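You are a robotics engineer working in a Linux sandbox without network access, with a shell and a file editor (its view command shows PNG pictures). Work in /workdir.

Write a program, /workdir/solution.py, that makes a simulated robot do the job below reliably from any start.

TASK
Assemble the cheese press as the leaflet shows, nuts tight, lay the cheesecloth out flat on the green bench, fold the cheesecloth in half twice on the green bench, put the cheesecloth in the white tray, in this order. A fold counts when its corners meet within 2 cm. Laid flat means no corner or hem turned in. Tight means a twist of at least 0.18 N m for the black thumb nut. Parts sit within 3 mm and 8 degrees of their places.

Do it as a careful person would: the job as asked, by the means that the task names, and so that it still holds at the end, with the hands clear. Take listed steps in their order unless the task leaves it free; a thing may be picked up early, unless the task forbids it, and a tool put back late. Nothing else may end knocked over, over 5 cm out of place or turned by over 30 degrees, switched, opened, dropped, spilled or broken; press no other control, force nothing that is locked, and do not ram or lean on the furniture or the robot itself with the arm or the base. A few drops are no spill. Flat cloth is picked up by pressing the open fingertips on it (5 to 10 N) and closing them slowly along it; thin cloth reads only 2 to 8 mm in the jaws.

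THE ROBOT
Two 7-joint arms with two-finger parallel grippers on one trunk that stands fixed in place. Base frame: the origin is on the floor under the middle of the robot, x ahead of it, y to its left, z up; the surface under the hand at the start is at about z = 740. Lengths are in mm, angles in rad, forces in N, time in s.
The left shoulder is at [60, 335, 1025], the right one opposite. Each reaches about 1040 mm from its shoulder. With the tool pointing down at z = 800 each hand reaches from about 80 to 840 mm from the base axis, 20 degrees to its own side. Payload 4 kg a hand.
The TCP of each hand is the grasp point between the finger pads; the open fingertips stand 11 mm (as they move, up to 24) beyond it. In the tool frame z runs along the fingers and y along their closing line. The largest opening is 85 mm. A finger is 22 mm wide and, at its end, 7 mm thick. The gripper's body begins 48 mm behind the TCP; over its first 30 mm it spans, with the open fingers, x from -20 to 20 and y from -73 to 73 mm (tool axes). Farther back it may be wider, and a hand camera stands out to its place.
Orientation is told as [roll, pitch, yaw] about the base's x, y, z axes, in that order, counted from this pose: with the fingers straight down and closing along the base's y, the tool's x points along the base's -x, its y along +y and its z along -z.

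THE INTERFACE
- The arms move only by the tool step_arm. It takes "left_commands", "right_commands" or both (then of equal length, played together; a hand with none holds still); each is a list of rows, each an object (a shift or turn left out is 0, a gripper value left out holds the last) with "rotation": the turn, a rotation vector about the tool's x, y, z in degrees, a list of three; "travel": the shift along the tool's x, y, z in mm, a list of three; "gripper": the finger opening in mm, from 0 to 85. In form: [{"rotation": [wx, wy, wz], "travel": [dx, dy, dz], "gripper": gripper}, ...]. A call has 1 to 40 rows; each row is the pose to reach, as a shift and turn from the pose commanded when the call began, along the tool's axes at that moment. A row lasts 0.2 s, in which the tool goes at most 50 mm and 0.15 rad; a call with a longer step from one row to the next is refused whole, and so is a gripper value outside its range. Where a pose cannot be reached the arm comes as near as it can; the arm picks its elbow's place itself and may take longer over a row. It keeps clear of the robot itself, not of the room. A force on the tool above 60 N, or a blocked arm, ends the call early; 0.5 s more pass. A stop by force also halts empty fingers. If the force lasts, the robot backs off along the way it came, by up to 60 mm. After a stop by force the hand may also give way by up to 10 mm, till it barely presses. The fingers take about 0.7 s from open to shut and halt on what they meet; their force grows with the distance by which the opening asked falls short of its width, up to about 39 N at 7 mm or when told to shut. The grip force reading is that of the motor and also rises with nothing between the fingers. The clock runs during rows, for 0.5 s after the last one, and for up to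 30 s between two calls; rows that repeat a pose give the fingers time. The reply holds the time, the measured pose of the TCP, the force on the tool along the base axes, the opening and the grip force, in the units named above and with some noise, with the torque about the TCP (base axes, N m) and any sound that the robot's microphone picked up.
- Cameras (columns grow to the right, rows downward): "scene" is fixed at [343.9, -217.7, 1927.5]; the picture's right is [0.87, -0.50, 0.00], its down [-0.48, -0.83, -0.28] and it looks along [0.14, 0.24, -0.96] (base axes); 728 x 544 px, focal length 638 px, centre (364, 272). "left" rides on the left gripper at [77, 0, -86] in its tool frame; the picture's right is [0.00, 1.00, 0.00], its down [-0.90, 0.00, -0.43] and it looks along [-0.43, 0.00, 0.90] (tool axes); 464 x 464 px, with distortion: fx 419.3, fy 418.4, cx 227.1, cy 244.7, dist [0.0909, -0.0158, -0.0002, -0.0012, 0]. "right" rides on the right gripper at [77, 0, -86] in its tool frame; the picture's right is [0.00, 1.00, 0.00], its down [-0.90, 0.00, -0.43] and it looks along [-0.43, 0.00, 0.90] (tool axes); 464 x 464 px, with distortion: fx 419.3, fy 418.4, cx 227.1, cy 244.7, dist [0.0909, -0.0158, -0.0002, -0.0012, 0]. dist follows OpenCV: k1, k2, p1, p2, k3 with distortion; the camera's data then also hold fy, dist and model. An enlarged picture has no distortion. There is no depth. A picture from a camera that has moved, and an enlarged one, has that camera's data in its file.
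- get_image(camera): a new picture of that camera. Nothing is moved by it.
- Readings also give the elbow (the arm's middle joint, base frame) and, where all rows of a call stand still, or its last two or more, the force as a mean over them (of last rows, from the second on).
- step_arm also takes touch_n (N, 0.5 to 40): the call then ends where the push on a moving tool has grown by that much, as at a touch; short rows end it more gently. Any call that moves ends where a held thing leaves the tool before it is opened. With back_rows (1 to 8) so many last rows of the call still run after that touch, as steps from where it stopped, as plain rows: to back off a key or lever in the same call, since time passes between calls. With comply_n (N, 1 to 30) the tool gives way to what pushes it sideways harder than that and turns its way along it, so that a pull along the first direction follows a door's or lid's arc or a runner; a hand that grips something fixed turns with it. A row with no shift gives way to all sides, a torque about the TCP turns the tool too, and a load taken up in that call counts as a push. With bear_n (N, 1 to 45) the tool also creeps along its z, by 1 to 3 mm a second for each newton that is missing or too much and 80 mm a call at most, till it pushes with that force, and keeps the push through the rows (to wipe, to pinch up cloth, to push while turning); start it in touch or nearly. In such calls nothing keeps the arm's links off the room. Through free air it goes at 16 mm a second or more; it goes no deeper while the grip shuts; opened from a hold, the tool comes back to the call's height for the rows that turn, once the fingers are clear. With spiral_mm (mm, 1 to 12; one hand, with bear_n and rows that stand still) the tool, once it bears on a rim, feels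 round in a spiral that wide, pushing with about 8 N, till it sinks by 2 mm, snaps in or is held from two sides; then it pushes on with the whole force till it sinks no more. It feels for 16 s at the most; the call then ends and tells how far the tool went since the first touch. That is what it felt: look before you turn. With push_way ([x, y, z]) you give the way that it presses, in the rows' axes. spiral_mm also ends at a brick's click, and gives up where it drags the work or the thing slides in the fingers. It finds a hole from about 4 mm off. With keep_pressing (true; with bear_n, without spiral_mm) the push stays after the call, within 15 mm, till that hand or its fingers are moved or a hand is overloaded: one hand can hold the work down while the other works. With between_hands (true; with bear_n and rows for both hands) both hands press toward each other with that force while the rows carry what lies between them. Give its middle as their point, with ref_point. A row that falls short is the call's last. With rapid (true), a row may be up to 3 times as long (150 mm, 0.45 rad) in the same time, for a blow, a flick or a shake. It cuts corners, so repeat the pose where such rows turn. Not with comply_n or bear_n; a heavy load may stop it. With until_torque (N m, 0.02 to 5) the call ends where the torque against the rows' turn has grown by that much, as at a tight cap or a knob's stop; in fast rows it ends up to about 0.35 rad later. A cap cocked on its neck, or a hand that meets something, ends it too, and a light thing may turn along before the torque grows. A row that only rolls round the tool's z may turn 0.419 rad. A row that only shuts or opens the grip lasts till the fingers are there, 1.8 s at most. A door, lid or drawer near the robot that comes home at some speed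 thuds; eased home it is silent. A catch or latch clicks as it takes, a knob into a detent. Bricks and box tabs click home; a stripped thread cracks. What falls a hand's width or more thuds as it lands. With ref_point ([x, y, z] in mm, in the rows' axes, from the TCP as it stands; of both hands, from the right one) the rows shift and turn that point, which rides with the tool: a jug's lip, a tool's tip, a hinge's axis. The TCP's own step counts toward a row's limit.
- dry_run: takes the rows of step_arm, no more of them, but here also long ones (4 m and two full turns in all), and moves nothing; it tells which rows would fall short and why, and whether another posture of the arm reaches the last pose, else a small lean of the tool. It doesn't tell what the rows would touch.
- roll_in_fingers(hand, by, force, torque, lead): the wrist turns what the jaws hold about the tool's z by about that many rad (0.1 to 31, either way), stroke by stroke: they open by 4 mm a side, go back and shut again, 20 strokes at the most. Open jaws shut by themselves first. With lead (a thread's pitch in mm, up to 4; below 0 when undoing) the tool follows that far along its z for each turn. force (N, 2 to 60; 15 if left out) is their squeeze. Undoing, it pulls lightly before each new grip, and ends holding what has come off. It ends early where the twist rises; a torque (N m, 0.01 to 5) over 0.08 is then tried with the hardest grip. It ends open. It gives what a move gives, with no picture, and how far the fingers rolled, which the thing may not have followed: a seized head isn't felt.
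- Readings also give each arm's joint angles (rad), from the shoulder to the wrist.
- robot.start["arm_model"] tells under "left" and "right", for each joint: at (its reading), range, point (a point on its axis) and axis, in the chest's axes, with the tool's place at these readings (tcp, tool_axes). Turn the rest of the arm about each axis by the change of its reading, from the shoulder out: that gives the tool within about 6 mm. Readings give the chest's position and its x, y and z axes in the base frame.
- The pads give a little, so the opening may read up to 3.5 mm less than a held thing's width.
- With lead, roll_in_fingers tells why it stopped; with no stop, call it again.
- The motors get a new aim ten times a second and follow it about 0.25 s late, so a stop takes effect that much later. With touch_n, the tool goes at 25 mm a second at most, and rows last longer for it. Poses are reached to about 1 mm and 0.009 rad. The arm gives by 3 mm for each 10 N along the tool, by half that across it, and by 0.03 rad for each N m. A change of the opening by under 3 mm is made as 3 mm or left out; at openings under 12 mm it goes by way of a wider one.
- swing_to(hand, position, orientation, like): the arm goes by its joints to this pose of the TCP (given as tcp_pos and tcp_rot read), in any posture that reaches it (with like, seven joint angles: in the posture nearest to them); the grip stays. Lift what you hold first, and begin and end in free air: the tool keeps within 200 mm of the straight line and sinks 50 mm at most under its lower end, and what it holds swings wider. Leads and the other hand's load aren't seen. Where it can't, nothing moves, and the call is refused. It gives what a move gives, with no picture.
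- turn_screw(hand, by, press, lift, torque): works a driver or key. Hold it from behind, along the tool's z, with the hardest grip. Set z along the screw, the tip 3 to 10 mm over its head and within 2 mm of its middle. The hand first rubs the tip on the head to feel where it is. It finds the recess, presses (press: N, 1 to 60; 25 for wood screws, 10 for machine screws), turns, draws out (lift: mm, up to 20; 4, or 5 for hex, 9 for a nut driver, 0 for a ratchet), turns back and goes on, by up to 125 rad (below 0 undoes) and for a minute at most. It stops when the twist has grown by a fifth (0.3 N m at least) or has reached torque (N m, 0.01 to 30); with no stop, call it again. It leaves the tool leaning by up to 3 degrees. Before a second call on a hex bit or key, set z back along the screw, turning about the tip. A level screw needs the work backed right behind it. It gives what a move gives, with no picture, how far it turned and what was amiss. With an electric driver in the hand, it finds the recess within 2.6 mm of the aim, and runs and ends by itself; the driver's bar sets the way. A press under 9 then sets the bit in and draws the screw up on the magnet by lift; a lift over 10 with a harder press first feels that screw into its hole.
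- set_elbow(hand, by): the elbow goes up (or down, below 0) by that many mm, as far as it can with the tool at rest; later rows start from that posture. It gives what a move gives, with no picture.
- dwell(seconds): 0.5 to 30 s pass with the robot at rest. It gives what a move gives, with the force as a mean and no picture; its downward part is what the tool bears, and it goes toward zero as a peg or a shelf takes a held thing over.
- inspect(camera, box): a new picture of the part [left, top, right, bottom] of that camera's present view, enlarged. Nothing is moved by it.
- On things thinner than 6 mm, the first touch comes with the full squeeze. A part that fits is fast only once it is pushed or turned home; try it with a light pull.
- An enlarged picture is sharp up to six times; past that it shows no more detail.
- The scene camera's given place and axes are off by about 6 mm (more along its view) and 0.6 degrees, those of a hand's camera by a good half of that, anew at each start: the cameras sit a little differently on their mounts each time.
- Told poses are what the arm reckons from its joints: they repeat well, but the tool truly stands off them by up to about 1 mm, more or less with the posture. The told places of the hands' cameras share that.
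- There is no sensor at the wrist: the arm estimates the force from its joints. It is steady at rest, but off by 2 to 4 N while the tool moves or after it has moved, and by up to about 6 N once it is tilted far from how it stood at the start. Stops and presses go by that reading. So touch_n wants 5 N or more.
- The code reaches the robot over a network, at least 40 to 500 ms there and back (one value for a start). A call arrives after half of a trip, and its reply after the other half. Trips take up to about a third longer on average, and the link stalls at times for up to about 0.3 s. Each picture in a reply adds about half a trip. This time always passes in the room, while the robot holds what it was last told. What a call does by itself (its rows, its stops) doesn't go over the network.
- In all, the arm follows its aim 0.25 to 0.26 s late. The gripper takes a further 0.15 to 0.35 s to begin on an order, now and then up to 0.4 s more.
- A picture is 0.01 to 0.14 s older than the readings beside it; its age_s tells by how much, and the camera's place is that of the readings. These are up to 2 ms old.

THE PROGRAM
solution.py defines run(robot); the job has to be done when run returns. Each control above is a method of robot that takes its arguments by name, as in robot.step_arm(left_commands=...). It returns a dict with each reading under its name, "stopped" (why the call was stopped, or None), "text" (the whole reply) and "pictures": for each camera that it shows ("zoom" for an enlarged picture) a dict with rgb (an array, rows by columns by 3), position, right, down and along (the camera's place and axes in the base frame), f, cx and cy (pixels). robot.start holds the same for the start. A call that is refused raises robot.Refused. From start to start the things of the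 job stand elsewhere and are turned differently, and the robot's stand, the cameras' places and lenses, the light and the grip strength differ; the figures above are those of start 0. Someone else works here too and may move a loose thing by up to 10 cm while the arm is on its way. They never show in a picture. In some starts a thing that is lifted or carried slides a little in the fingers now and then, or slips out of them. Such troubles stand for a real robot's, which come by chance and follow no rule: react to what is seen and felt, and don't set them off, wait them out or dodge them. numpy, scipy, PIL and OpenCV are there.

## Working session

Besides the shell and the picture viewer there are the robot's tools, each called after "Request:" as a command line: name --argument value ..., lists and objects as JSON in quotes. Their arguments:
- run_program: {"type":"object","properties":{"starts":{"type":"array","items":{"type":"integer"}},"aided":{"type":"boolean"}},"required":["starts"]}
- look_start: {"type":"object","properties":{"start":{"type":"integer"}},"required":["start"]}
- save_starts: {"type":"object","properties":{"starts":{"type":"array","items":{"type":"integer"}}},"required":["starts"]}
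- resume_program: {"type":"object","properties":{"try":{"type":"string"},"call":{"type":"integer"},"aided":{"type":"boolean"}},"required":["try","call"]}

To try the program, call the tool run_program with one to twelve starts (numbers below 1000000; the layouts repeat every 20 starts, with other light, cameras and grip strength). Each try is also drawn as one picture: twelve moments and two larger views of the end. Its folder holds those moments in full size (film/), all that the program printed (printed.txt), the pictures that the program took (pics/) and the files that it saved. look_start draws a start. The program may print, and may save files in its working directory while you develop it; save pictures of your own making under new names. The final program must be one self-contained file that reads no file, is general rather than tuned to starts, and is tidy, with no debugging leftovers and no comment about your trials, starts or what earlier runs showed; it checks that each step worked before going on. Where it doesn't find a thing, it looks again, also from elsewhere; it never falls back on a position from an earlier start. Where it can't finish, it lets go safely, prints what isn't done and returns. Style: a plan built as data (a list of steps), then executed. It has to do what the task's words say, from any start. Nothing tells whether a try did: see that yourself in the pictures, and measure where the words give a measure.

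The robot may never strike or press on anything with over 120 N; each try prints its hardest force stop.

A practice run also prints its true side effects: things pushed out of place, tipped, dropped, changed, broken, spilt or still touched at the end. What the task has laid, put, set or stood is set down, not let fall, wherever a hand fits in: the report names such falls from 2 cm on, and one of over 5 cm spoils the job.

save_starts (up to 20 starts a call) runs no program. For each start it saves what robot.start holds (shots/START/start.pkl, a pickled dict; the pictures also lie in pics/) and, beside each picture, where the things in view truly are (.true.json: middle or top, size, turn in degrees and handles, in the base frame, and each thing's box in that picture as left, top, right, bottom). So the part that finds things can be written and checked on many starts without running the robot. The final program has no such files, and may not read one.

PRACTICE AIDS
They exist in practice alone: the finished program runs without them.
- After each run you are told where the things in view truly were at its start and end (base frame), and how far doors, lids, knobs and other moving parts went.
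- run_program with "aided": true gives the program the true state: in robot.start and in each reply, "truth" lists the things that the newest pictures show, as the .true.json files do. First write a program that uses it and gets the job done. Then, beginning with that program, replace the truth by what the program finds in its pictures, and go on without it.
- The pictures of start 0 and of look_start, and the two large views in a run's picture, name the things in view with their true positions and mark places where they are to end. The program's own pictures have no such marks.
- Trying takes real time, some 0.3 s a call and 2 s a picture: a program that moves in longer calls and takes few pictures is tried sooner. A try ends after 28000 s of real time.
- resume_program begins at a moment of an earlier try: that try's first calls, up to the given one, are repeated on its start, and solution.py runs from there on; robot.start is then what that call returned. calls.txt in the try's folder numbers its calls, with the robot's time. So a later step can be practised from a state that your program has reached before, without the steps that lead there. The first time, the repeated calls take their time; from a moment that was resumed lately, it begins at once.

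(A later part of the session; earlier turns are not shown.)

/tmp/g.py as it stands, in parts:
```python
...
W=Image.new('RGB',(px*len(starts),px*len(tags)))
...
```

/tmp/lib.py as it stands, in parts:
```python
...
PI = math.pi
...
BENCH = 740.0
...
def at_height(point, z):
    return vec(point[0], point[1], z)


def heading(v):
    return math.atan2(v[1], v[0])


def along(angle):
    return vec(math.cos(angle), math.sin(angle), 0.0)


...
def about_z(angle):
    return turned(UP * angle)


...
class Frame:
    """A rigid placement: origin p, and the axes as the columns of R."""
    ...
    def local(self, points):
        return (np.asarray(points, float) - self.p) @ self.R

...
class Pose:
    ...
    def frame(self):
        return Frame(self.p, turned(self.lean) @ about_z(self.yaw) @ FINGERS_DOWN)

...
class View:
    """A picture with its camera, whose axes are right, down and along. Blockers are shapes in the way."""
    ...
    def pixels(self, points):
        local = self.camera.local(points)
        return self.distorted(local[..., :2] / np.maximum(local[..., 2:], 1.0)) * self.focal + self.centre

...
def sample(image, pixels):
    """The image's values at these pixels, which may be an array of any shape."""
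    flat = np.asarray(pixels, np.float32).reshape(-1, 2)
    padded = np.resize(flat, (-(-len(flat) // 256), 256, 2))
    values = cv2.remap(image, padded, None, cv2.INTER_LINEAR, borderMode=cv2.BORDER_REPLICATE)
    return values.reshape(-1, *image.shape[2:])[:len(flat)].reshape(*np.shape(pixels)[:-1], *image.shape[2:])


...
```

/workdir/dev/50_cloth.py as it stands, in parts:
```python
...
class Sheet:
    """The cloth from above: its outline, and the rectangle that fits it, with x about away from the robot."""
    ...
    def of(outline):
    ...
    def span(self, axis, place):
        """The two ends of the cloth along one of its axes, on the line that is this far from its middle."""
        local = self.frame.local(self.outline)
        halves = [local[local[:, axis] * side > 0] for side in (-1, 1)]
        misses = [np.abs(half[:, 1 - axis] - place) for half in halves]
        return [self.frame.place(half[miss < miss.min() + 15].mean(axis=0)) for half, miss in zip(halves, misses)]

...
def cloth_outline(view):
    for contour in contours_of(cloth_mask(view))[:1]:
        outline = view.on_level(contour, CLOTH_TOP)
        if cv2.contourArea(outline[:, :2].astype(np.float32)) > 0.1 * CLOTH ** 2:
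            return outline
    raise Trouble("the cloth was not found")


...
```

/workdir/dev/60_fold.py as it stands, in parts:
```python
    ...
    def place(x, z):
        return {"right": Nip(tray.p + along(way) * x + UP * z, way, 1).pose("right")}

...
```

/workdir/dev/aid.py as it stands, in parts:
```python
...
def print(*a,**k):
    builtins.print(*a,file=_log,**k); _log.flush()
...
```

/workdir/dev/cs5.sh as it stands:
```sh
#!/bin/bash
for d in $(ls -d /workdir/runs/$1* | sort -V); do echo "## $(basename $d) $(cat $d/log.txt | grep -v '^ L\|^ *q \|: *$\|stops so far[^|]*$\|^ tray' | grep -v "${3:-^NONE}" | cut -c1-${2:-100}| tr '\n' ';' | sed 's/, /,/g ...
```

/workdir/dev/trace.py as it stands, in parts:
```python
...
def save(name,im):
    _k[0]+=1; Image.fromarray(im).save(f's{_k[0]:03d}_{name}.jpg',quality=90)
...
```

```bash
cd /workdir; cat dev/g.py; dev/cs5.sh 074 150 '^ g \|^  [AEFG] \|^ *held\|^ *hang\|^ *down' | head -12; python3 dev/g.py 074 250 zF0,zF1 18,19,21,22,23,24,26,27,28,73
```

```text
import sys,glob
from PIL import Image, ImageDraw
# usage: g.py run px percol-tags starts...
run,px,tags=sys.argv[1],int(sys.argv[2]),sys.argv[3].split(','); starts=sys.argv[4:] or sorted((d.split('start')[1] for d in glob.glob(f'/workdir/runs/{run}_*')),key=int)
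W=Image.new('RGB',(px*len(starts),px*len(tags)))
for i,s in enumerate(starts):
    for j,t in enumerate(tags):
        fs=sorted(glob.glob(f'/workdir/runs/{run}_start{s}/s*_{t}.png'))
        if not fs: continue
        im=Image.open(fs[-1]); im.thumbnail((px,px)); ImageDraw.Draw(im).text((3,3),f'{s} {t}',fill='magenta'); W.paste(im,(i*px,j*px))
W.save('/workdir/v/a.png')
## 074_start18  pull r [304,304] [429,422];F0 [308,308] K [157,-156] [156,157] [-162,146] [-155,-163] 0.99;F1 [152,316] miss [-7,-20,0] [62,-21,-9] gap [21,0];fold the cloth in half: the corners do not meet; pull r [312,308] [435,432]; pull l [308,306] [426,443];F0 [310,309] K [166,-163] [156,155] [-162,153] [-152,-162] 1.0;F1 [156,319] miss [4,-10,0] [8,-9,-2] gap [0,12]; far right;F2 [155,161] SPREAD 22/24 x [10,3,-10,-3] y [-4,-4,5,3] z [1,4,9,1];T [154,158] SPREAD 29/31 x [16,-7,-9,0] y [-3,-17,8,11] z [5,8,18,5];Done: the press is assembled and the folded cloth lies in the tray.; 
## 074_start19  pull r [304,299] [426,409]; pull l [304,302] [420,439];F0 [307,307] K [167,-160] [158,156] [-159,154] [-149,-160] 0.99;F1 [155,315] miss [5,-2,1] [-1,-3,0] gap [0,0]; far left;F2 [160,156] SPREAD 14/15 x [7,-3,-4,0] y [-4,0,4,0] z [1,7,7,1];T [161,156] SPREAD 16/17 x [9,-6,-5,2] y [-4,1,2,0] z [5,11,10,5];Done: the press is assembled and the folded cloth lies in the tray.; 
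## 074_start21  pull r [304,301] [425,423]; pull l [307,306] [429,442]; pull r [305,305] [444,430];F0 [305,304] K [157,-160] [161,156] [-158,148] [-154,-167] 1.0;F1 [149,314] miss [-7,-1,0] [1,-6,-1] gap [9,0]; far left; #125 step_arm: left hand out of reach,: row 16 (row 16: the arm would meet the other arm; short by 12.0 mm and 0.03;F2 [151,158] SPREAD 40/41 x [1,16,-11,-7] y [1,-19,10,8] z [1,1,12,5];T [149,164] SPREAD 51/52 x [4,15,-14,-5] y [7,-32,11,13] z [5,5,16,9];Done: the press is assembled and the folded cloth lies in the tray.; 
## 074_start22  pull r [305,305] [427,424];F0 [308,308] K [155,-153] [154,161] [-162,149] [-158,-159] 0.99;F1 [148,308] miss [-6,1,1] [7,-9,-4] gap [0,13];fold the cloth in half: the corners do not meet; pull r [142,283] [305,306]; pull l [147,285] [298,335]; pull r [144,288] [327,317];lay the cloth out flat: the cloth does not lie flat;TIME CAP;TIME CAP;Not done: lay the cloth out flat; fold the cloth in half; fold the cloth in half again; put the tray back in its place; put the cloth in the tray; 
## 074_start23  pull r [308,307] [433,424];F0 [311,312] K [162,-160] [166,152] [-154,147] [-151,-163] 1.0;F1 [156,317] miss [-2,-2,1] [4,-2,0] gap [0,0]; MISS ['left']; #93 step_arm: stopped in row 5 (left hand): the held thing left the tool; MISS ['left']; #99 step_arm: stopped in row 4 (left hand): the held thing left the tool; MISS ['left'];fold the cloth in half again: the left hand does not hold the cloth;fold the cloth in half again: the first fold has come apart;Not done: fold the cloth in half again; put the tray back in its place; put the cloth in the tray; 
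## 074_start24  pull r [307,308] [432,425];F0 [310,310] K [160,-161] [160,152] [-157,145] [-151,-164] 1.0;F1 [155,317] miss [1,-3,0] [3,-6,-2] gap [0,0]; far left;F2 [170,158] SPREAD 166/166 x [71,78,-80,-69] y [-6,-28,22,11] z [1,1,12,0];T [163,165] SPREAD 177/180 x [79,81,-78,-83] y [0,-43,20,24] z [5,5,31,37];Done: the press is assembled and the folded cloth lies in the tray.; 
## 074_start26  MISS ['right']; pull r [310,310] [434,432];F0 [314,313] K [161,-159] [164,153] [-154,145] [-149,-166] 0.99;F1 [152,317] miss [31,-17,0] [4,-4,0] gap [0,7]; far left;F2 [158,163] SPREAD 28/29 x [3,12,-7,-8] y [0,-12,5,7] z [2,1,15,9]; #143 step_arm: stops so far: 1,the hardest at 60 N | stopped in row 3 (right hand): the force on the tool passed its limit at 60 N (the readings ar; MISS ['right']; #151 step_arm: stops so far: 1,the hardest at 60 N | stopped in row 3 (right hand): the held thing left the tool; MISS ['right']; MISS ['right'];put the cloth in the tray: the right hand does not hold the cloth; #168 step_arm: stops so far: 2,the hardest at 60 N | stopped in row 3 (right hand): the force on the tool passed its limit at 60 N (the readings ar; MISS ['right']; #177 step_arm: stops so far: 2,the hardest at 60 N | stopped in row 4 (right hand): the held thing left the tool; MISS ['right']; #181 step_arm: stops so far: 2,the hardest at 60 N | stopped in row 4 (right hand): the held thing left the tool; MISS ['right'];put the cloth in the tray: the right hand does not hold the cloth;Not done: put the cloth in the tray; 
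## 074_start27  pull r [306,302] [423,426]; pull l [306,305] [423,439]; pull r [304,304] [441,428];F0 [304,303] K [163,-155] [165,155] [-153,147] [-147,-166] 0.98;F1 [153,311] miss [2,5,1] [0,-2,0] gap [0,0]; far right;F2 [157,156] SPREAD 11/13 x [5,-2,-5,2] y [-3,-2,3,2] z [1,6,7,3];T [156,154] SPREAD 18/18 x [7,-3,-7,3] y [1,-11,5,6] z [5,7,14,7];Done: the press is assembled and the folded cloth lies in the tray.; 
## 074_start28  pull r [304,303] [430,418]; pull l [306,305] [424,438]; pull r [304,305] [442,427];F0 [308,307] K [162,-158] [165,154] [-155,150] [-151,-166] 1.0; #83 step_arm: stops so far: 1 | stopped in row 16 (left hand): the arm was blocked (arm near the other arm);F1 [155,312] miss [2,3,0] [6,-1,0] gap [0,0]; far left;F2 [161,155] SPREAD 13/14 x [6,-4,-5,3] y [-5,3,2,1] z [1,7,6,5];T [160,155] SPREAD 15/16 x [7,-5,-6,3] y [-4,3,1,0] z [5,11,10,9];Done: the press is assembled and the folded cloth lies in the tray.; 
## 074_start73  pull r [306,306] [431,421];F0 [313,311] K [159,-156] [156,158] [-159,144] [-153,-159] 0.99;F1 [156,318] miss [0,-2,1] [8,-5,-2] gap [0,10]; far left;F2 [160,159] SPREAD 17/18 x [7,0,-8,2] y [-4,0,4,0] z [1,7,8,1];T [163,157] SPREAD 18/19 x [9,-4,-8,3] y [-3,2,1,0] z [5,11,10,5];Done: the press is assembled and the folded cloth lies in the tray.; 
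## 074_start205 find the base 35;bring the base 35;stand the hoop 66;put the follow 96;put the bar on 149;start the first nut: the fingers missed the nut;start the firs 186;let go 190;start the firs 217;start the seco 248; #154 roll_in_fingers: fingers rolled: 14.992 | strokes: 6; nut -72.0 15.0 False 332; #160 roll_in_fingers: fingers rolled: 14.992 | strokes: 6; nut 72.0 15.0 False 406; #166 roll_in_fingers: fingers rolled: 14.992 | strokes: 6; nut -72.0 30.0 False 479; #174 roll_in_fingers: fingers rolled: 14.992 | strokes: 6; nut 72.0 30.0 False 553; #182 roll_in_fingers: fingers rolled: 6.021 | strokes: 3; nut -72.0 36.0 False 585; #190 roll_in_fingers: fingers rolled: 6.021 | strokes: 3; nut 72.0 36.0 False 620; #196 roll_in_fingers: fingers rolled: 2.862 | strokes: 3 | stopped: the twist at the wrist rose to the torque asked for; nut -72.0 38.9 True 646; #204 roll_in_fingers: fingers rolled: 0.017 | strokes: 2 | stopped: the twist at the wrist rose to the torque asked for; nut 72.0 36.0 True 670;tighten the nu 676;make room for 708;look 720;Done: the press is assembled and the folded cloth lies in the tray.; 
## 074_start219 find the base 36;bring the base 62;stand the hoop 92;put the follow 123; #73 step_arm: heard: thud | stopped in row 13 (left hand): the held thing left the tool;put the bar on the rods: the left hand did not get through: stopped in row 13 (left hand): the held thing left the tool; the commanded pose is now the;put the bar on 144;let go 145;put the bar on 177;start the firs 221;start the seco 275; #169 roll_in_fingers: fingers rolled: 14.992 | strokes: 6; nut -72.0 15.0 False 358; #176 roll_in_fingers: fingers rolled: 14.992 | strokes: 6; nut 72.0 15.0 False 432; #183 roll_in_fingers: fingers rolled: 14.992 | strokes: 6; nut -72.0 30.0 False 505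; #191 roll_in_fingers: fingers rolled: 14.992 | strokes: 6; nut 72.0 30.0 False 580; #199 roll_in_fingers: fingers rolled: 6.021 | strokes: 3; nut -72.0 36.0 False 613; #207 roll_in_fingers: fingers rolled: 6.021 | strokes: 3; nut 72.0 36.0 False 647; #215 roll_in_fingers: fingers rolled: 2.862 | strokes: 3 | stopped: the twist at the wrist rose to the torque asked for; nut -72.0 38.9 True 677; #220 roll_in_fingers: fingers rolled: 0.471 | strokes: 2 | stopped: the twist at the wrist rose to the torque asked for; nut 72.0 36.5 True 700;tighten the nu 708;make room for 741;look 752;Done: the press is assembled and the folded cloth lies in the tray.; 
```

View /workdir/v/a.png

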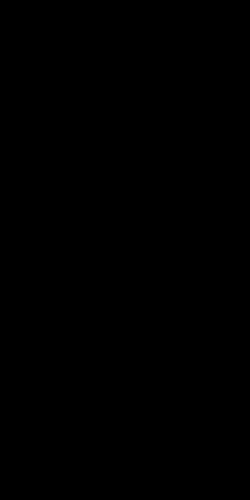

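```bash
cd /workdir; python3 dev/g.py 074 380 zF0,zF1,hang 21 22 23 24 26
```

```text
(no output)
```

View /workdir/v/a.png

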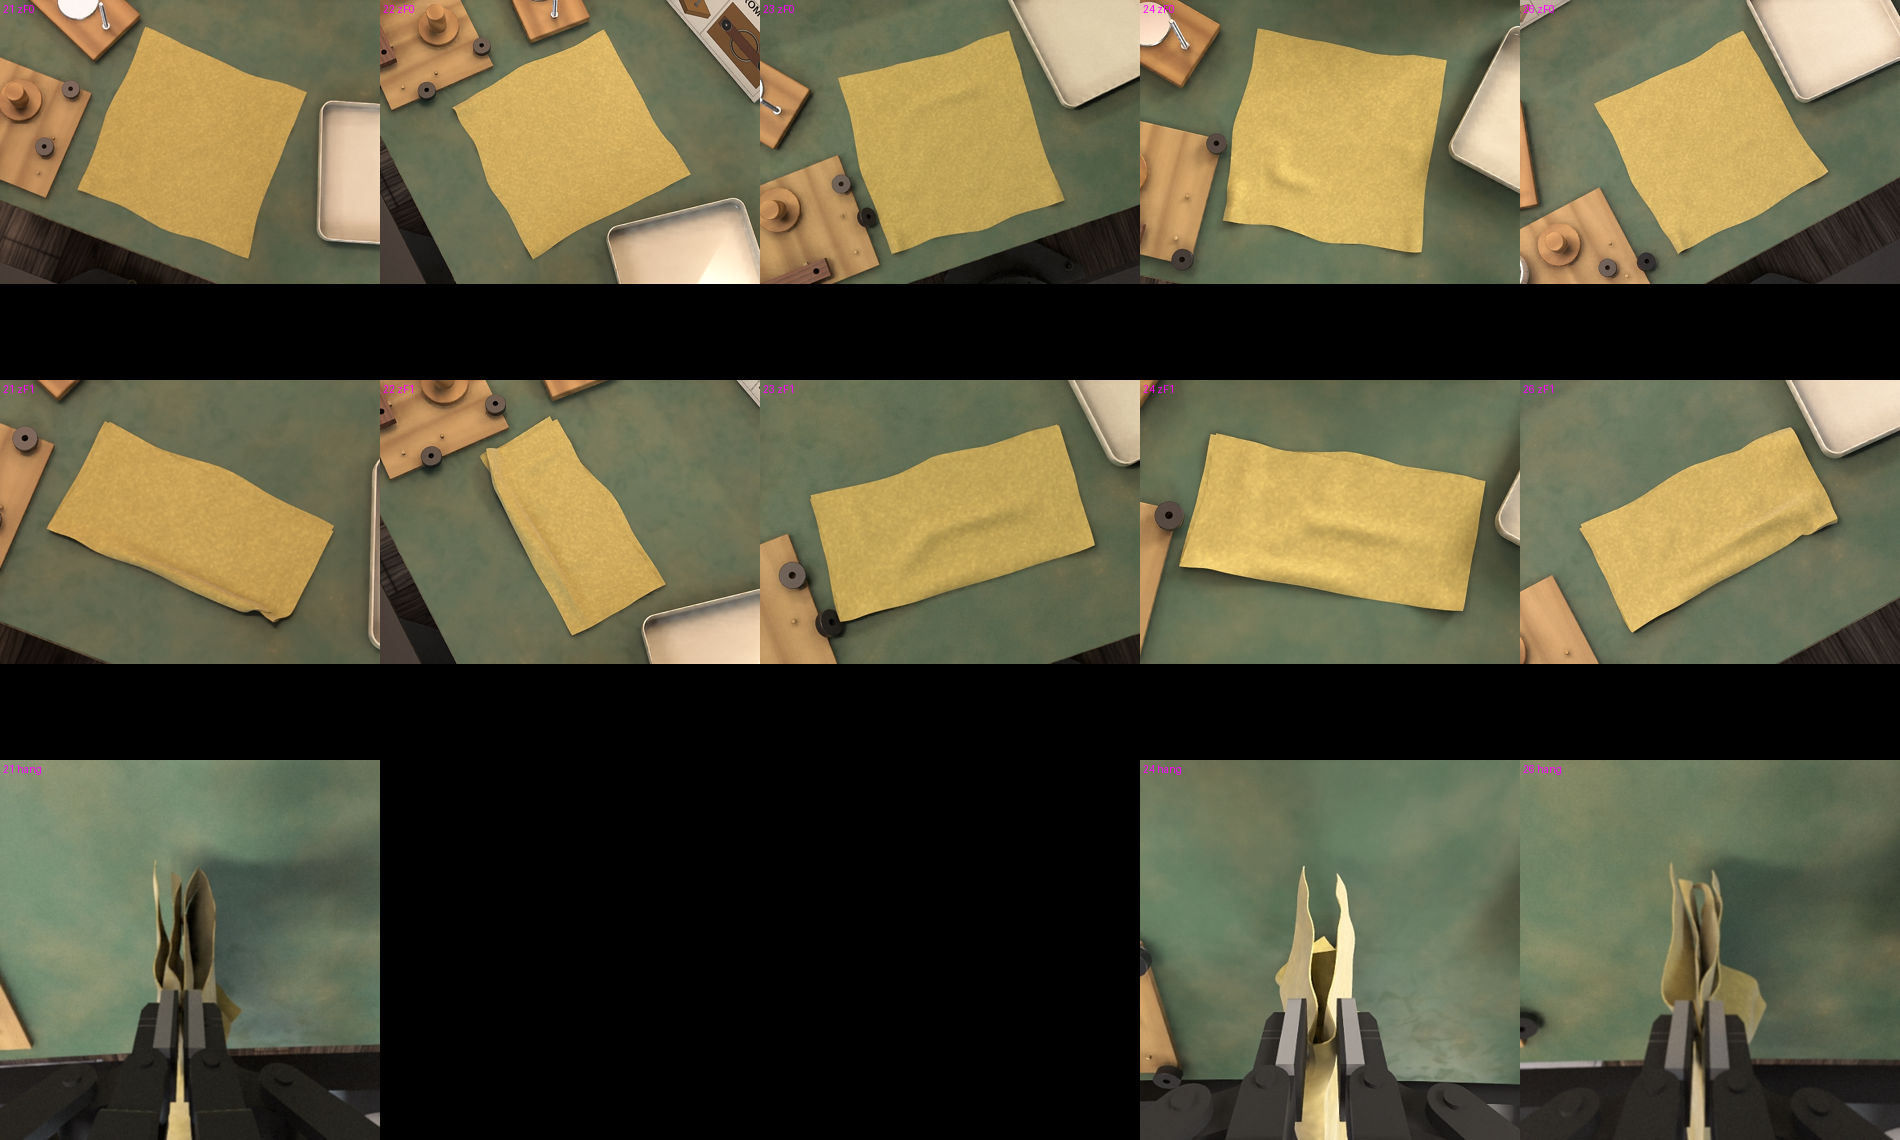

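```bash
cd /workdir; for r in 074 073 072 071; do echo "== $r"; for d in $(ls -d runs/${r}_* | sort -V); do echo "$(basename $d | cut -d_ -f2) $(grep -A4 '^F0' $d/log.txt | grep '^F0\|^ g\|^F1\|MISS' | sed 's/ K .*//' | tr '\n' ';' | cut -c1-200) $(grep '^F2\|^T ' $d/log.txt | awk '{print $1,$5}' | tr '\n' ' ')"; done; done; python3 dev/g.py 073 190 zF0,zF1,zF2; cp v/a.png v/b.png;  python3 dev/g.py 072 190 zF0,zF1,zF2; python3 -c "
from PIL import Image
a=Image.open('/workdir/v/a.png');b=Image.open('/workdir/v/b.png');W=Image.new('RGB',(max(a.width,b.width),a.height+b.height));W.paste(b,(0,0));W.paste(a,(0,b.height));W.save('/workdir/v/a.png')"
```

```text
== 074
start18 F0 [308, 308]; g 3.8 1.9; g 1.9 1.9;F1 [152, 316] miss [-7, -20, 0] [62, -21, -9] gap [21, 0];F0 [310, 309]; g 1.9 1.9; g 1.9 1.9;F1 [156, 319] miss [4, -10, 0] [8, -9, -2] gap [0, 12]; g 4.8 3.2; F2 22/24 T 29/31 
start19 F0 [307, 307]; g 5.3 2.5; g 2.0 2.0;F1 [155, 315] miss [5, -2, 1] [-1, -3, 0] gap [0, 0]; g 3.9 5.3; F2 14/15 T 16/17 
start21 F0 [305, 304]; g 2.1 2.5; g 2.1 2.5;F1 [149, 314] miss [-7, -1, 0] [1, -6, -1] gap [9, 0]; g 2.5 2.9; F2 40/41 T 51/52 
start22 F0 [308, 308]; g 2.0 2.0; g 2.0 2.0;F1 [148, 308] miss [-6, 1, 1] [7, -9, -4] gap [0, 13]; 
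start23 F0 [311, 312]; g 2.0 2.0; g 2.0 2.0;F1 [156, 317] miss [-2, -2, 1] [4, -2, 0] gap [0, 0]; MISS ['left']; 
start24 F0 [310, 310]; g 2.0 2.0; g 2.0 2.0;F1 [155, 317] miss [1, -3, 0] [3, -6, -2] gap [0, 0]; g 11.6 4.1; F2 166/166 T 177/180 
start26 F0 [314, 313]; g 2.0 2.0; g 2.0 2.0;F1 [152, 317] miss [31, -17, 0] [4, -4, 0] gap [0, 7]; g 4.0 4.3; F2 28/29 
start27 F0 [304, 303]; g 1.9 1.9; g 1.9 1.9;F1 [153, 311] miss [2, 5, 1] [0, -2, 0] gap [0, 0]; g 5.7 1.9; F2 11/13 T 18/18 
start28 F0 [308, 307]; g 2.1 1.6; g 2.1 1.6; F2 13/14 T 15/16 
start73 F0 [313, 311]; g 2.0 2.0; g 2.0 2.0;F1 [156, 318] miss [0, -2, 1] [8, -5, -2] gap [0, 10]; g 6.8 4.5; F2 17/18 T 18/19 
start205  
start219  
== 073
start18 F0 [310, 298]; g 1.9 1.9; g 1.9 1.9; g 1.9 1.9; F2 fold T 338/338 
start19 F0 [312, 311]; g 2.0 2.0; g 2.0 2.0; g 2.0 2.0; F2 51/52 T 54/56 
start22 F0 [305, 313]; g 2.0 2.0; g 2.0 2.0; g 2.0 2.0; F2 69/69 T 50/50 
start25 F0 [314, 311]; g 1.6 2.0; g 1.6 2.0; g 1.6 2.0; F2 26/28 T 28/30 
start26  
start32 F0 [309, 311]; g 2.0 2.0; g 2.0 2.0; g 2.0 2.0; F2 21/21 T 20/21 
start73 F0 [312, 311]; g0 4.0 3.2; g 4.0 3.2; g 2.8 2.0; g 2.0 2.0; F2 fold T 341/341 
== 072
start18 F0 [308, 308]; g 1.9 1.9; g 1.9 1.9;F1 [155, 319] miss [1, -9, 0] [10, -13, 1] gap [0, 16]; 
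start19 F0 [311, 309]; g 5.3 4.8; g 2.0 2.0;F1 [155, 318] miss [12, -21, 0] [2, -6, -2] gap [0, 8]; g 3.6 8.4; F2 11/16 
start22 F0 [314, 313]; g 4.3 2.0; g 0.0 2.0; 
start25 F0 [312, 310]; g 2.0 1.6; g 2.0 1.6;F1 [156, 318] miss [4, -1, 0] [5, -6, -2] gap [0, 7]; g 4.8 2.0; 
start26 F0 [311, 315]; g 2.0 2.0; g 2.0 2.0;F1 [156, 321] miss [-1, -2, 0] [11, -5, 0] gap [0, 13]; g 2.9 1.6; F2 43/43 T 49/49 
start32 F0 [312, 311]; g 2.0 2.0; g 2.0 2.0;F1 [155, 319] miss [5, -2, 0] [0, -3, 0] gap [0, 0]; g 3.2 5.6; F2 37/37 T 40/40 
start73 F0 [311, 311]; g 2.0 3.5; g 2.0 2.0;F1 [157, 318] miss [-5, -4, 1] [4, -8, 1] gap [8, 8]; g 5.5 6.8; F2 38/38 T 21/21 
== 071
start18 F0 [313, 310]; g 1.9 1.9; g 1.9 1.9; F2 125/125 T 117/117 
start19 F0 [311, 310]; g 8.4 5.6; g 2.5 2.0;F1 [157, 314] miss [1, -3, -1] [15, 1, 0] gap [0, 0]; F2 231/231 T 223/223 
start22 F0 [314, 312]; g 2.0 2.0; g 2.0 2.0;F1 [156, 317] miss [1, -2, 0] [1, 1, -3] gap [0, 0]; F2 211/211 T 217/217 
start25 F0 [312, 311]; g 2.0 1.6; g 2.0 1.6; F2 190/190 T 222/227 
start26 F0 [314, 313]; g 2.0 2.0; g 2.0 2.0; F2 211/211 T 210/210 
start32 F0 [309, 310]; g 2.0 2.0; g 2.0 2.0;F1 [158, 317] miss [2, -9, -2] [-9, -3, 1] gap [0, 0]; F2 93/93 T 91/96 
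start73 F0 [311, 310]; g 6.5 2.0; g 2.5 2.0;F1 [155, 316] miss [4, -3, -3] [8, -2, -1] gap [0, 7]; F2 130/130 T 96/97 
```

View /workdir/v/a.png

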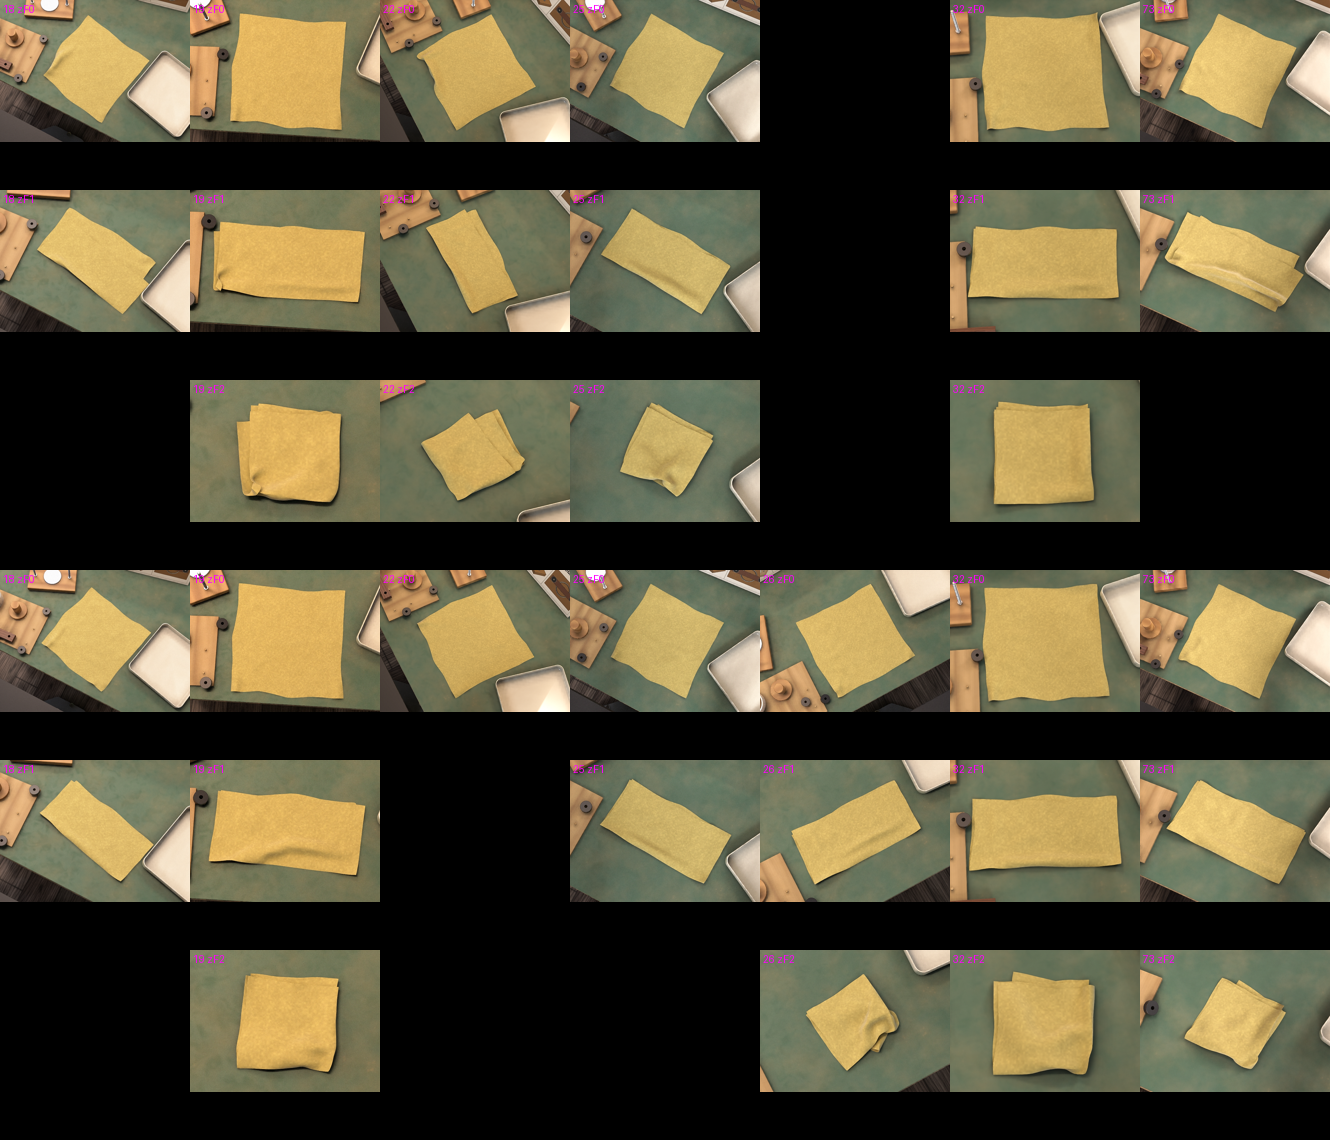

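```bash
cd /workdir; grep -n "opening=" dev/*.py dev/old*/*.py 2>/dev/null | grep -i "pinch" | cut -c1-170 | head -30; ls dev | tr '\n' ' '; sed -n 1,80p dev/20_vision.py
```

```text
dev/60_fold.py:167:    pinch(job, nips_on(middle, grips), opening=50, force=8)
dev/60_fold.py:188:    pinch(job, nips_on(middle, grips), opening=48, force=8)
dev/main_c1.py:1:def pinch(g,poses,opening=44):
10_core.py 20_vision.py 25_models.py 30_parts.py 35_job.py 40_press.py 50_cloth.py 60_fold.py 80_exec.py aid.py base0.py build.sh cdev.py cl.py cl2.py cl3.py cl4.py counter cs.sh cs2.sh cs3.sh cs4.sh cs5.sh dims.py flip_60_fold.txt g.py grid.py main_c1.py main_c10.py main_c11.py main_c12.py main_c13.py main_c14.py main_c15.py main_c16.py main_c17.py main_c18.py main_c19.py main_c2.py main_c20.py main_c21.py main_c22.py main_c23.py main_c24.py main_c3.py main_c4.py main_c5.py main_c6.py main_c7.py main_c8.py main_c9.py main_d1.py main_d2.py main_d3.py main_d4.py main_d5.py main_data.py main_e1.py main_f1.py main_g1.py main_g2.py main_g3.py main_g4.py main_h1.py main_h2.py main_h3.py main_h4.py main_k1.py main_k2.py main_p1.py main_p2.py main_p3.py main_p4.py main_p5.py main_p6.py main_r1.py main_r2.py main_r3.py main_r4.py mock.py nip.py nip_old.py old058_50_cloth.txt old058_60_fold.txt old059_60_fold.txt old063_50_cloth.txt old063_60_fold.txt old064_50_cloth.txt old064_60_fold.txt old071_60_fold.txt old2_50_cloth.txt old_50_cloth.py old_60_fold.txt quick.py quick2.py res.py show.py sum.sh tools.py trace.py 

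# ---------------------------------------------------------------- pictures

MOUNT_DOUBT = vec(3.0, 3.0, 4.0, 0.007, 0.007, 0.007)


class View:
    """A picture with its camera, whose axes are right, down and along. Blockers are shapes in the way."""

    def __init__(self, picture, mount=np.zeros(6), blockers=()):
        self.rgb = np.asarray(picture["rgb"])[..., :3]
        self.smooth = cv2.GaussianBlur(self.rgb.astype(np.float32), (0, 0), 0.7)
        self.blockers = list(blockers)
        axes = np.column_stack([picture["right"], picture["down"], picture["along"]])
        self.told = Frame(vec(*picture["position"]), Rotation.from_matrix(axes).as_matrix())
        self.focal = vec(picture["f"], picture.get("fy", picture["f"]))
        self.centre = vec(picture["cx"], picture["cy"])
        self.dist = np.resize(np.asarray(picture.get("dist", np.zeros(5)), float), 5)
        self.size = vec(self.rgb.shape[1], self.rgb.shape[0])
        self.camera = self.told
        self.remount(mount)

    def remount(self, mount):
        """Sets how far the camera sits off its told place: a shift and a turn, in its own axes."""
        self.camera = self.told @ Frame(mount[:3], turned(mount[3:]))

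    def distorted(self, xy):
        k1, k2, p1, p2, k3 = self.dist
        x, y = xy[..., 0], xy[..., 1]
        r2 = np.minimum(x * x + y * y, 2.0)
        gain = 1 + r2 * (k1 + r2 * (k2 + r2 * k3))
        return np.stack([x * gain + 2 * p1 * x * y + p2 * (r2 + 2 * x * x),
                         y * gain + p1 * (r2 + 2 * y * y) + 2 * p2 * x * y], -1)

    def pixels(self, points):
        local = self.camera.local(points)
        return self.distorted(local[..., :2] / np.maximum(local[..., 2:], 1.0)) * self.focal + self.centre

    def rays(self, pixels):
        seen = (np.asarray(pixels, float) - self.centre) / self.focal
        xy = seen.copy()
        for _ in range(5):
            xy += seen - self.distorted(xy)
        return np.concatenate([xy, np.ones_like(xy[..., :1])], -1) @ self.camera.R.T

    def on_level(self, pixels, z):
        rays = self.rays(pixels)
        return self.camera.p + rays * (z - self.camera.p[2]) / rays[..., 2:]

    def shows(self, pixels, margin=2):
        return np.all((pixels >= margin) & (pixels <= self.size - 1 - margin), axis=-1)

    def tints(self, blur=1.0):
        """Redness, blueness and brightness as logarithms, so that a colour cast is a plain offset."""
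        red, green, blue = cv2.split(np.log(cv2.GaussianBlur(self.rgb.astype(np.float32), (0, 0), blur) + 4))
        return cv2.merge([red - green, blue - green, green])

    def bench_tints(self, blur=1.0):
        """The tints less those of the bench, which is the least red of what the picture shows."""
        tints = self.tints(blur)
        return tints - np.median(tints[tints[..., 0] < np.percentile(tints[..., 0], 15)], axis=0)


def sample(image, pixels):
    """The image's values at these pixels, which may be an array of any shape."""
    flat = np.asarray(pixels, np.float32).reshape(-1, 2)
    padded = np.resize(flat, (-(-len(flat) // 256), 256, 2))
    values = cv2.remap(image, padded, None, cv2.INTER_LINEAR, borderMode=cv2.BORDER_REPLICATE)
    return values.reshape(-1, *image.shape[2:])[:len(flat)].reshape(*np.shape(pixels)[:-1], *image.shape[2:])


def cleaned(mask, size=3):
    disc = cv2.getStructuringElement(cv2.MORPH_ELLIPSE, (size, size))
    return cv2.morphologyEx(cv2.morphologyEx(mask.astype(np.uint8), cv2.MORPH_OPEN, disc), cv2.MORPH_CLOSE, disc)


def contours_of(mask):
    found = cv2.findContours(mask.astype(np.uint8), cv2.RETR_EXTERNAL, cv2.CHAIN_APPROX_NONE)[0]
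    return [c[:, 0].astype(float) for c in sorted(found, key=cv2.contourArea, reverse=True)]
```

```bash
cd /workdir; cat dev/35_job.py; cat dev/mock.py | head -70
```

```text
# ---------------------------------------------------------------- what the robot knows

GRID = 5.0
GROUND = np.stack(np.meshgrid(np.arange(200, 900, GRID), np.arange(-400, 600, GRID), BENCH, indexing="ij"), -1)[:, :, 0]


class Job:
    """The arms, the cameras and what has been found so far."""

    def __init__(self, robot):
        self.arms = Arms(robot)
        self.scene = View(self.arms.call("get_image", camera="scene")["pictures"]["scene"])
        self.mounts = {camera: np.zeros(6) for camera in ("scene", *HANDS)}
        self.landmarks = []
        self.overview = None
        self.base = None
        self.fitted = []
        self.loose_nuts = []
        self.carried = None
        self.wound = {-ROD_X: 0.0, ROD_X: 0.0}
        self.tray_aside = np.zeros(3)
        self.pinched_at = {}
        self.folded = False

    def look(self, hand):
        picture = self.arms.call("get_image", camera=hand)["pictures"][hand]
        return View(picture, self.mounts[hand], [(fingers(self.arms.gap(hand)), self.arms.tool(hand))])

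    def zoom(self, centre, half_x, half_y):
        """An enlarged scene picture of this part of the bench."""
        corners = [at_height(centre, BENCH + 20) + vec(a * half_x, b * half_y, 0) for a in (-1, 1) for b in (-1, 1)]
        pixels = self.scene.pixels(np.array(corners))
        box = np.clip([*pixels.min(0), *pixels.max(0)], 0, [*self.scene.size] * 2)
        reply = self.arms.call("inspect", camera="scene", box=[int(value) for value in box])
        return View(reply["pictures"]["zoom"], self.mounts["scene"])

    def survey(self):
        """Parks the arms and takes a picture of the whole bench."""
        self.arms.park()
        self.overview = View(self.arms.call("get_image", camera="scene")["pictures"]["scene"], self.mounts["scene"])
        return self.overview

    def add_landmark(self, seen, true):
        """Corrects the scene camera by a point that it showed at seen and a hand's camera at true."""
        self.scene.remount(self.mounts["scene"])
        self.landmarks.append((self.scene.pixels(seen), true))
        pixels, points = (np.array(part) for part in zip(*self.landmarks))

        def misses(mount):
            self.scene.remount(mount)
            return np.r_[np.arcsinh((self.scene.pixels(points) - pixels).ravel() / 0.7), mount / (2 * MOUNT_DOUBT)]

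        self.mounts["scene"] = least_squares(misses, np.zeros(6), x_scale=MOUNT_DOUBT).x
        self.scene.remount(self.mounts["scene"])

    def room(self, also_free=None):
        """For each place of GROUND, how far it is from all but bare bench; below zero where it is covered."""
        pixels = self.overview.pixels(GROUND)
        tints = sample(self.overview.bench_tints(2.0), pixels)
        bare = (tints[..., 0] < 0.17) & (np.abs(tints[..., 1] + 0.02) < 0.1)
        if also_free is not None:
            bare |= sample(also_free, pixels) > 0
        bare = np.pad(cleaned(bare & self.overview.shows(pixels)), 1)
        return GRID * (ndimage.distance_transform_edt(bare) - ndimage.distance_transform_edt(1 - bare))[1:-1, 1:-1]

    def free_spot(self, footprint):
        """A level frame on bare bench in the left hand's easy reach, with room for these (x, radius) discs."""
        room = self.room()
        distance = np.linalg.norm((GROUND - shoulder("left"))[..., :2], axis=-1)
        awkward = 0.5 * np.maximum(np.abs(distance - 470) - 170, 0) + 0.01 * distance
        for rod in rods_of(self.base):
            awkward += np.maximum(125 - np.linalg.norm(GROUND - rod, axis=-1), 0)
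        choices = []
        for yaw in np.arange(12) * PI / 12:
            spare = np.min([ndimage.shift(room, -along(yaw)[:2] * x / GRID, order=0) - radius for x, radius in footprint], axis=0)
            rating = np.minimum(spare, 20) - awkward
            choices.append((rating.max(), GROUND.reshape(-1, 3)[rating.argmax()], yaw))
        _, place, yaw = max(choices, key=lambda choice: choice[0])
        return Frame(place, about_z(yaw))
import pickle,json,glob,sys,os,runpy,copy,numpy as np
from scipy.spatial.transform import Rotation as Rt
FD=np.diag([-1.,1,-1])
class Robot:
    class Refused(Exception): pass
    def __init__(s,n):
        s.start=pickle.load(open(f'/workdir/shots/{n}/start.pkl','rb'))
        T=json.load(open(sorted(glob.glob(f'/workdir/shots/{n}/pics/*scene*.true.json'))[0])); s.start['truth']=T if isinstance(T,list) else T['things']
        s.r={k:v for k,v in s.start.items() if k!='pictures'}; s.r['text']=''; s.r['stopped']=None; s.n=0
    def rep(s,**p): s.n+=1; return {**copy.deepcopy({k:v for k,v in s.r.items() if k!='arm_model'}),'pictures':p}
    def step_arm(s,**k):
        for h in('left','right'):
            R=k.get(h+'_commands')
            if not R: continue
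            assert len(R)<=40
            p=np.array(s.r[h+'_tcp_pos']); M=Rt.from_euler('xyz',s.r[h+'_tcp_rot']).as_matrix()@FD; lt=np.zeros(3); lr=Rt.identity()
            for r in R:
                t=np.array(r['travel']); q=Rt.from_rotvec(np.radians(r['rotation']))
                if np.linalg.norm(t-lt)>50.01 or (q*lr.inv()).magnitude()>.4191 or np.linalg.norm((q*lr.inv()).as_rotvec()[:2])>.1501: print('LONG ROW',h,t-lt,(q*lr.inv()).magnitude())
                lt,lr=t,q
                if 'gripper' in r: assert 0<=r['gripper']<=85; s.r[h+'_finger_gap']=max(3,r['gripper'])
            s.r[h+'_tcp_pos']=(p+M@lt).tolist(); s.r[h+'_tcp_rot']=Rt.from_matrix(M@lr.as_matrix()@FD).as_euler('xyz').tolist(); s.j(h)
        return s.rep()
    def j(s,h):
        sd=1 if h=='left' else -1; p=s.r[h+'_tcp_pos']; y=s.r[h+'_tcp_rot'][2]-np.pi-np.arctan2(p[1]-335*sd,p[0]-60)
        s.r[h+'_joint angles']=[0,.5,0,1.4,0,1.3,-sd*((y+np.pi)%(2*np.pi)-np.pi)]
    def swing_to(s,hand,position,orientation,like=None):
        s.r[hand+'_tcp_pos']=position; s.r[hand+'_tcp_rot']=orientation; s.j(hand); return s.rep()
    def get_image(s,camera): return s.rep(**{camera:s.start['pictures']['scene']})
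    def inspect(s,camera,box): return s.rep(zoom=s.start['pictures'][camera])
    def __getattr__(s,n): return lambda **k:s.rep()
for a in sys.argv[1:]:
    d=f'/tmp/mock_start{a}'; os.system(f'rm -rf {d}; mkdir {d}'); os.chdir(d); R=Robot(2)
    runpy.run_path('/workdir/solution.py')['run'](R)
    L=open('log.txt').read().strip().split('\n') if os.path.exists('log.txt') else ['']
    print(a,'calls',R.n,L[-1][:100])
```

```bash
cd /workdir; cat dev/[1-9][0-9]_*.py > /tmp/sol.py; cat > dev/off.py <<'E'
import sys,glob,pickle,re
exec(open('/tmp/sol.py').read())
from PIL import Image, ImageDraw
np.set_printoptions(precision=0,suppress=True)
tiles=[]
def rect(v,sh,w=100,l=175):
    g=np.stack(np.meshgrid(np.arange(w,-w,-1.),np.arange(l,-l,-1.),0,indexing='ij'),-1)[:,:,0]
    return sample(v.rgb,v.pixels(sh.frame.place(g)))
for r in sys.argv[1:]:
  for d in sorted(glob.glob(f'runs/{r}_*')):
    f0=sorted(glob.glob(d+'/s*_zF0.pkl')); f1=sorted(glob.glob(d+'/s*_zF1.pkl'))
    for a in f0:
        b=[x for x in f1 if x>a][:1]
        if not b: continue
        try:
            pic,m,K=pickle.load(open(a,'rb')); pic1,m1,K1=pickle.load(open(b[0],'rb'))
            sheet=Sheet.of(cloth_outline(View(pic,m1))); v1=View(pic1,m1); strip=Sheet.of(cloth_outline(v1))
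        except Exception as e: print(d,e); continue
        left, right = (np.mean(sheet.span(0, y), axis=0) for y in (130, -130))
        across = np.mean(sheet.span(1, 0), axis=0) - sheet.frame.p
        yaw = (heading(left - right) - PI / 2 + sheet.frame.yaw) / 2
        mid = Frame(at_height((left + right) / 2 + across + along(yaw) * 2, BENCH + 2), about_z(yaw))
        L=mid.local(K); R_=(L[0]+L[3])/2; L_=(L[1]+L[2])/2
        e=mid.local(np.array(sheet.span(1,0)))
        D=strip.frame.local(K1)
        t=f"{d[5:8]}/{d.split('start')[1]} offR {-R_[0]:.0f} offL {-L_[0]:.0f} y {R_[1]:.0f} {L_[1]:.0f} e {e[0,1]:.0f} {e[1,1]:.0f}"
        print(t,strip.size,(D[0]-D[3])[:2],(D[1]-D[2])[:2],'x',mid.p[0].round(),'yaw',round(math.degrees(yaw)))
        im=Image.fromarray(rect(v1,strip)); ImageDraw.Draw(im).text((2,2),t,fill='white');ImageDraw.Draw(im).text((2,188),f"{strip.size} L{(D[1]-D[2])[:2]} R{(D[0]-D[3])[:2]}",fill='white'); tiles.append(im)
W=Image.new('RGB',(350*5,200*((len(tiles)+4)//5)))
for i,t in enumerate(tiles): W.paste(t,(350*(i%5),200*(i//5)))
W.save('v/a.png')
E
python3 dev/off.py 074 073 072 071
```

```text
074/18 offR 3 offL 8 y -164 147 e -157 155 [152. 316.] [ -7. -20.] [ 62. -21.] x 485.0 yaw -11
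074/18 offR 0 offL 7 y -165 152 e -157 156 [156. 319.] [  4. -10.] [ 8. -9.] x 483.0 yaw -9
074/19 offR -2 offL 3 y -163 152 e -155 155 [155. 315.] [ 5. -2.] [-1. -3.] x 495.0 yaw -2
074/21 offR 3 offL 3 y -166 149 e -153 153 [149. 314.] [-7. -1.] [ 1. -6.] x 479.0 yaw -2
074/22 offR 7 offL 10 y -161 151 e -158 155 [148. 308.] [-6.  1.] [ 7. -9.] x 508.0 yaw -2
074/23 offR -0 offL -2 y -165 147 e -158 158 [156. 317.] [-2. -2.] [ 4. -2.] x 468.0 yaw -2
074/24 offR 0 offL 2 y -166 145 e -157 157 [155. 317.] [ 1. -3.] [ 3. -6.] x 478.0 yaw 2
074/26 offR -0 offL 0 y -166 146 e -159 159 [152. 317.] [ 31. -17.] [ 4. -4.] x 485.0 yaw -1
074/27 offR -3 offL -1 y -163 148 e -153 153 [153. 311.] [2. 5.] [ 0. -2.] x 490.0 yaw -1
074/28 offR -0 offL -0 y -165 149 e -155 155 [155. 312.] [2. 3.] [ 6. -1.] x 546.0 yaw 7
074/73 offR 2 offL 6 y -162 147 e -159 157 [156. 318.] [-0. -2.] [ 8. -5.] x 478.0 yaw 2
073/18 offR 29 offL 18 y -152 135 e -153 155 [179. 321.] [-66. -17.] [-31. -27.] x 498.0 yaw -11
073/18 offR 30 offL 18 y -152 135 e -152 155 [179. 321.] [-66. -17.] [-31. -27.] x 498.0 yaw -11
073/19 offR 1 offL 4 y -164 149 e -157 157 [155. 319.] [ -1. -10.] [ 24. -11.] x 495.0 yaw -2
073/19 offR 1 offL 4 y -164 149 e -157 157 [155. 319.] [ -1. -10.] [ 24. -11.] x 495.0 yaw -2
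073/22 offR 1 offL 8 y -161 146 e -159 158 [162. 318.] [ 1. 16.] [-31.  18.] x 481.0 yaw -2
073/22 offR 1 offL 8 y -161 146 e -159 158 [162. 318.] [ 1. 16.] [-31.  18.] x 481.0 yaw -2
073/25 offR 1 offL 5 y -162 149 e -159 157 [156. 320.] [-2. -2.] [ 1. -7.] x 488.0 yaw -3
073/25 offR 1 offL 5 y -161 150 e -158 157 [156. 320.] [-2. -2.] [ 1. -7.] x 488.0 yaw -3
073/32 offR -3 offL 3 y -161 146 e -159 157 [156. 317.] [ 1. -7.] [ 6. -4.] x 537.0 yaw 0
073/32 offR -3 offL 3 y -161 146 e -159 157 [156. 317.] [ 1. -7.] [ 6. -4.] x 537.0 yaw 0
073/73 offR -0 offL -0 y -160 150 e -157 157 [133. 197.] [-42. -23.] [  6. -36.] x 490.0 yaw -1
073/73 offR -0 offL -0 y -160 150 e -157 157 [133. 197.] [-42. -23.] [  6. -36.] x 490.0 yaw -1
072/18 offR 3 offL 8 y -154 152 e -157 156 [155. 319.] [ 1. -9.] [ 10. -13.] x 483.0 yaw -14
072/18 offR 3 offL 8 y -154 152 e -157 156 [155. 319.] [ 1. -9.] [ 10. -13.] x 482.0 yaw -14
072/19 offR 2 offL 3 y -163 150 e -157 157 [155. 318.] [ 12. -21.] [ 2. -6.] x 496.0 yaw -1
072/19 offR 2 offL 3 y -163 150 e -157 157 [155. 318.] [ 12. -21.] [ 2. -6.] x 496.0 yaw -1
072/25 offR 1 offL 5 y -162 148 e -158 156 [156. 318.] [ 4. -1.] [ 5. -6.] x 489.0 yaw -2
072/25 offR 1 offL 6 y -163 147 e -159 156 [156. 318.] [ 4. -1.] [ 5. -6.] x 489.0 yaw -2
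072/26 offR 1 offL -0 y -162 151 e -159 159 [156. 321.] [-1. -2.] [11. -5.] x 483.0 yaw 0
072/26 offR 1 offL -0 y -162 151 e -159 159 [156. 321.] [-1. -2.] [11. -5.] x 483.0 yaw 0
072/32 offR 0 offL 2 y -159 151 e -158 158 [155. 319.] [ 5. -2.] [-0. -3.] x 542.0 yaw 2
072/32 offR -0 offL 2 y -159 151 e -158 158 [155. 319.] [ 5. -2.] [-0. -3.] x 542.0 yaw 2
072/73 offR 0 offL 2 y -159 150 e -158 158 [157. 318.] [-5. -4.] [ 4. -8.] x 492.0 yaw -2
072/73 offR 0 offL 2 y -159 150 e -158 158 [157. 318.] [-5. -4.] [ 4. -8.] x 492.0 yaw -2
071/18 offR -1 offL 3 y -163 148 e -158 157 [158. 318.] [0. 0.] [-1. -5.] x 477.0 yaw -14
071/18 offR -1 offL 3 y -162 148 e -158 158 [158. 318.] [0. 0.] [-1. -5.] x 477.0 yaw -14
071/19 offR 0 offL 5 y -163 149 e -157 157 [157. 314.] [ 1. -3.] [15.  1.] x 497.0 yaw -2
071/19 offR 0 offL 5 y -163 149 e -157 157 [157. 314.] [ 1. -3.] [15.  1.] x 497.0 yaw -2
071/22 offR 2 offL 1 y -161 149 e -158 159 [156. 317.] [ 1. -2.] [1. 1.] x 501.0 yaw 0
071/22 offR 2 offL 1 y -161 149 e -158 159 [156. 317.] [ 1. -2.] [1. 1.] x 501.0 yaw 0
071/25 offR 2 offL 7 y -161 148 e -159 157 [154. 317.] [ 1. -4.] [ 2. -6.] x 494.0 yaw -3
071/25 offR 2 offL 7 y -162 148 e -159 157 [154. 317.] [ 1. -4.] [ 2. -6.] x 494.0 yaw -3
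071/26 offR -1 offL 3 y -162 148 e -159 158 [157. 317.] [3. 1.] [ 1. -0.] x 487.0 yaw -3
071/26 offR -1 offL 3 y -162 148 e -158 158 [157. 317.] [3. 1.] [ 1. -0.] x 487.0 yaw -3
071/32 offR -3 offL 2 y -160 148 e -158 156 [158. 317.] [ 2. -9.] [-9. -3.] x 538.0 yaw 0
071/32 offR -3 offL 2 y -160 148 e -158 156 [158. 317.] [ 2. -9.] [-9. -3.] x 538.0 yaw 0
071/73 offR 1 offL 3 y -160 146 e -159 157 [155. 316.] [ 4. -3.] [ 8. -2.] x 490.0 yaw -1
071/73 offR 1 offL 3 y -160 146 e -159 157 [155. 316.] [ 4. -3.] [ 8. -2.] x 491.0 yaw -1
```

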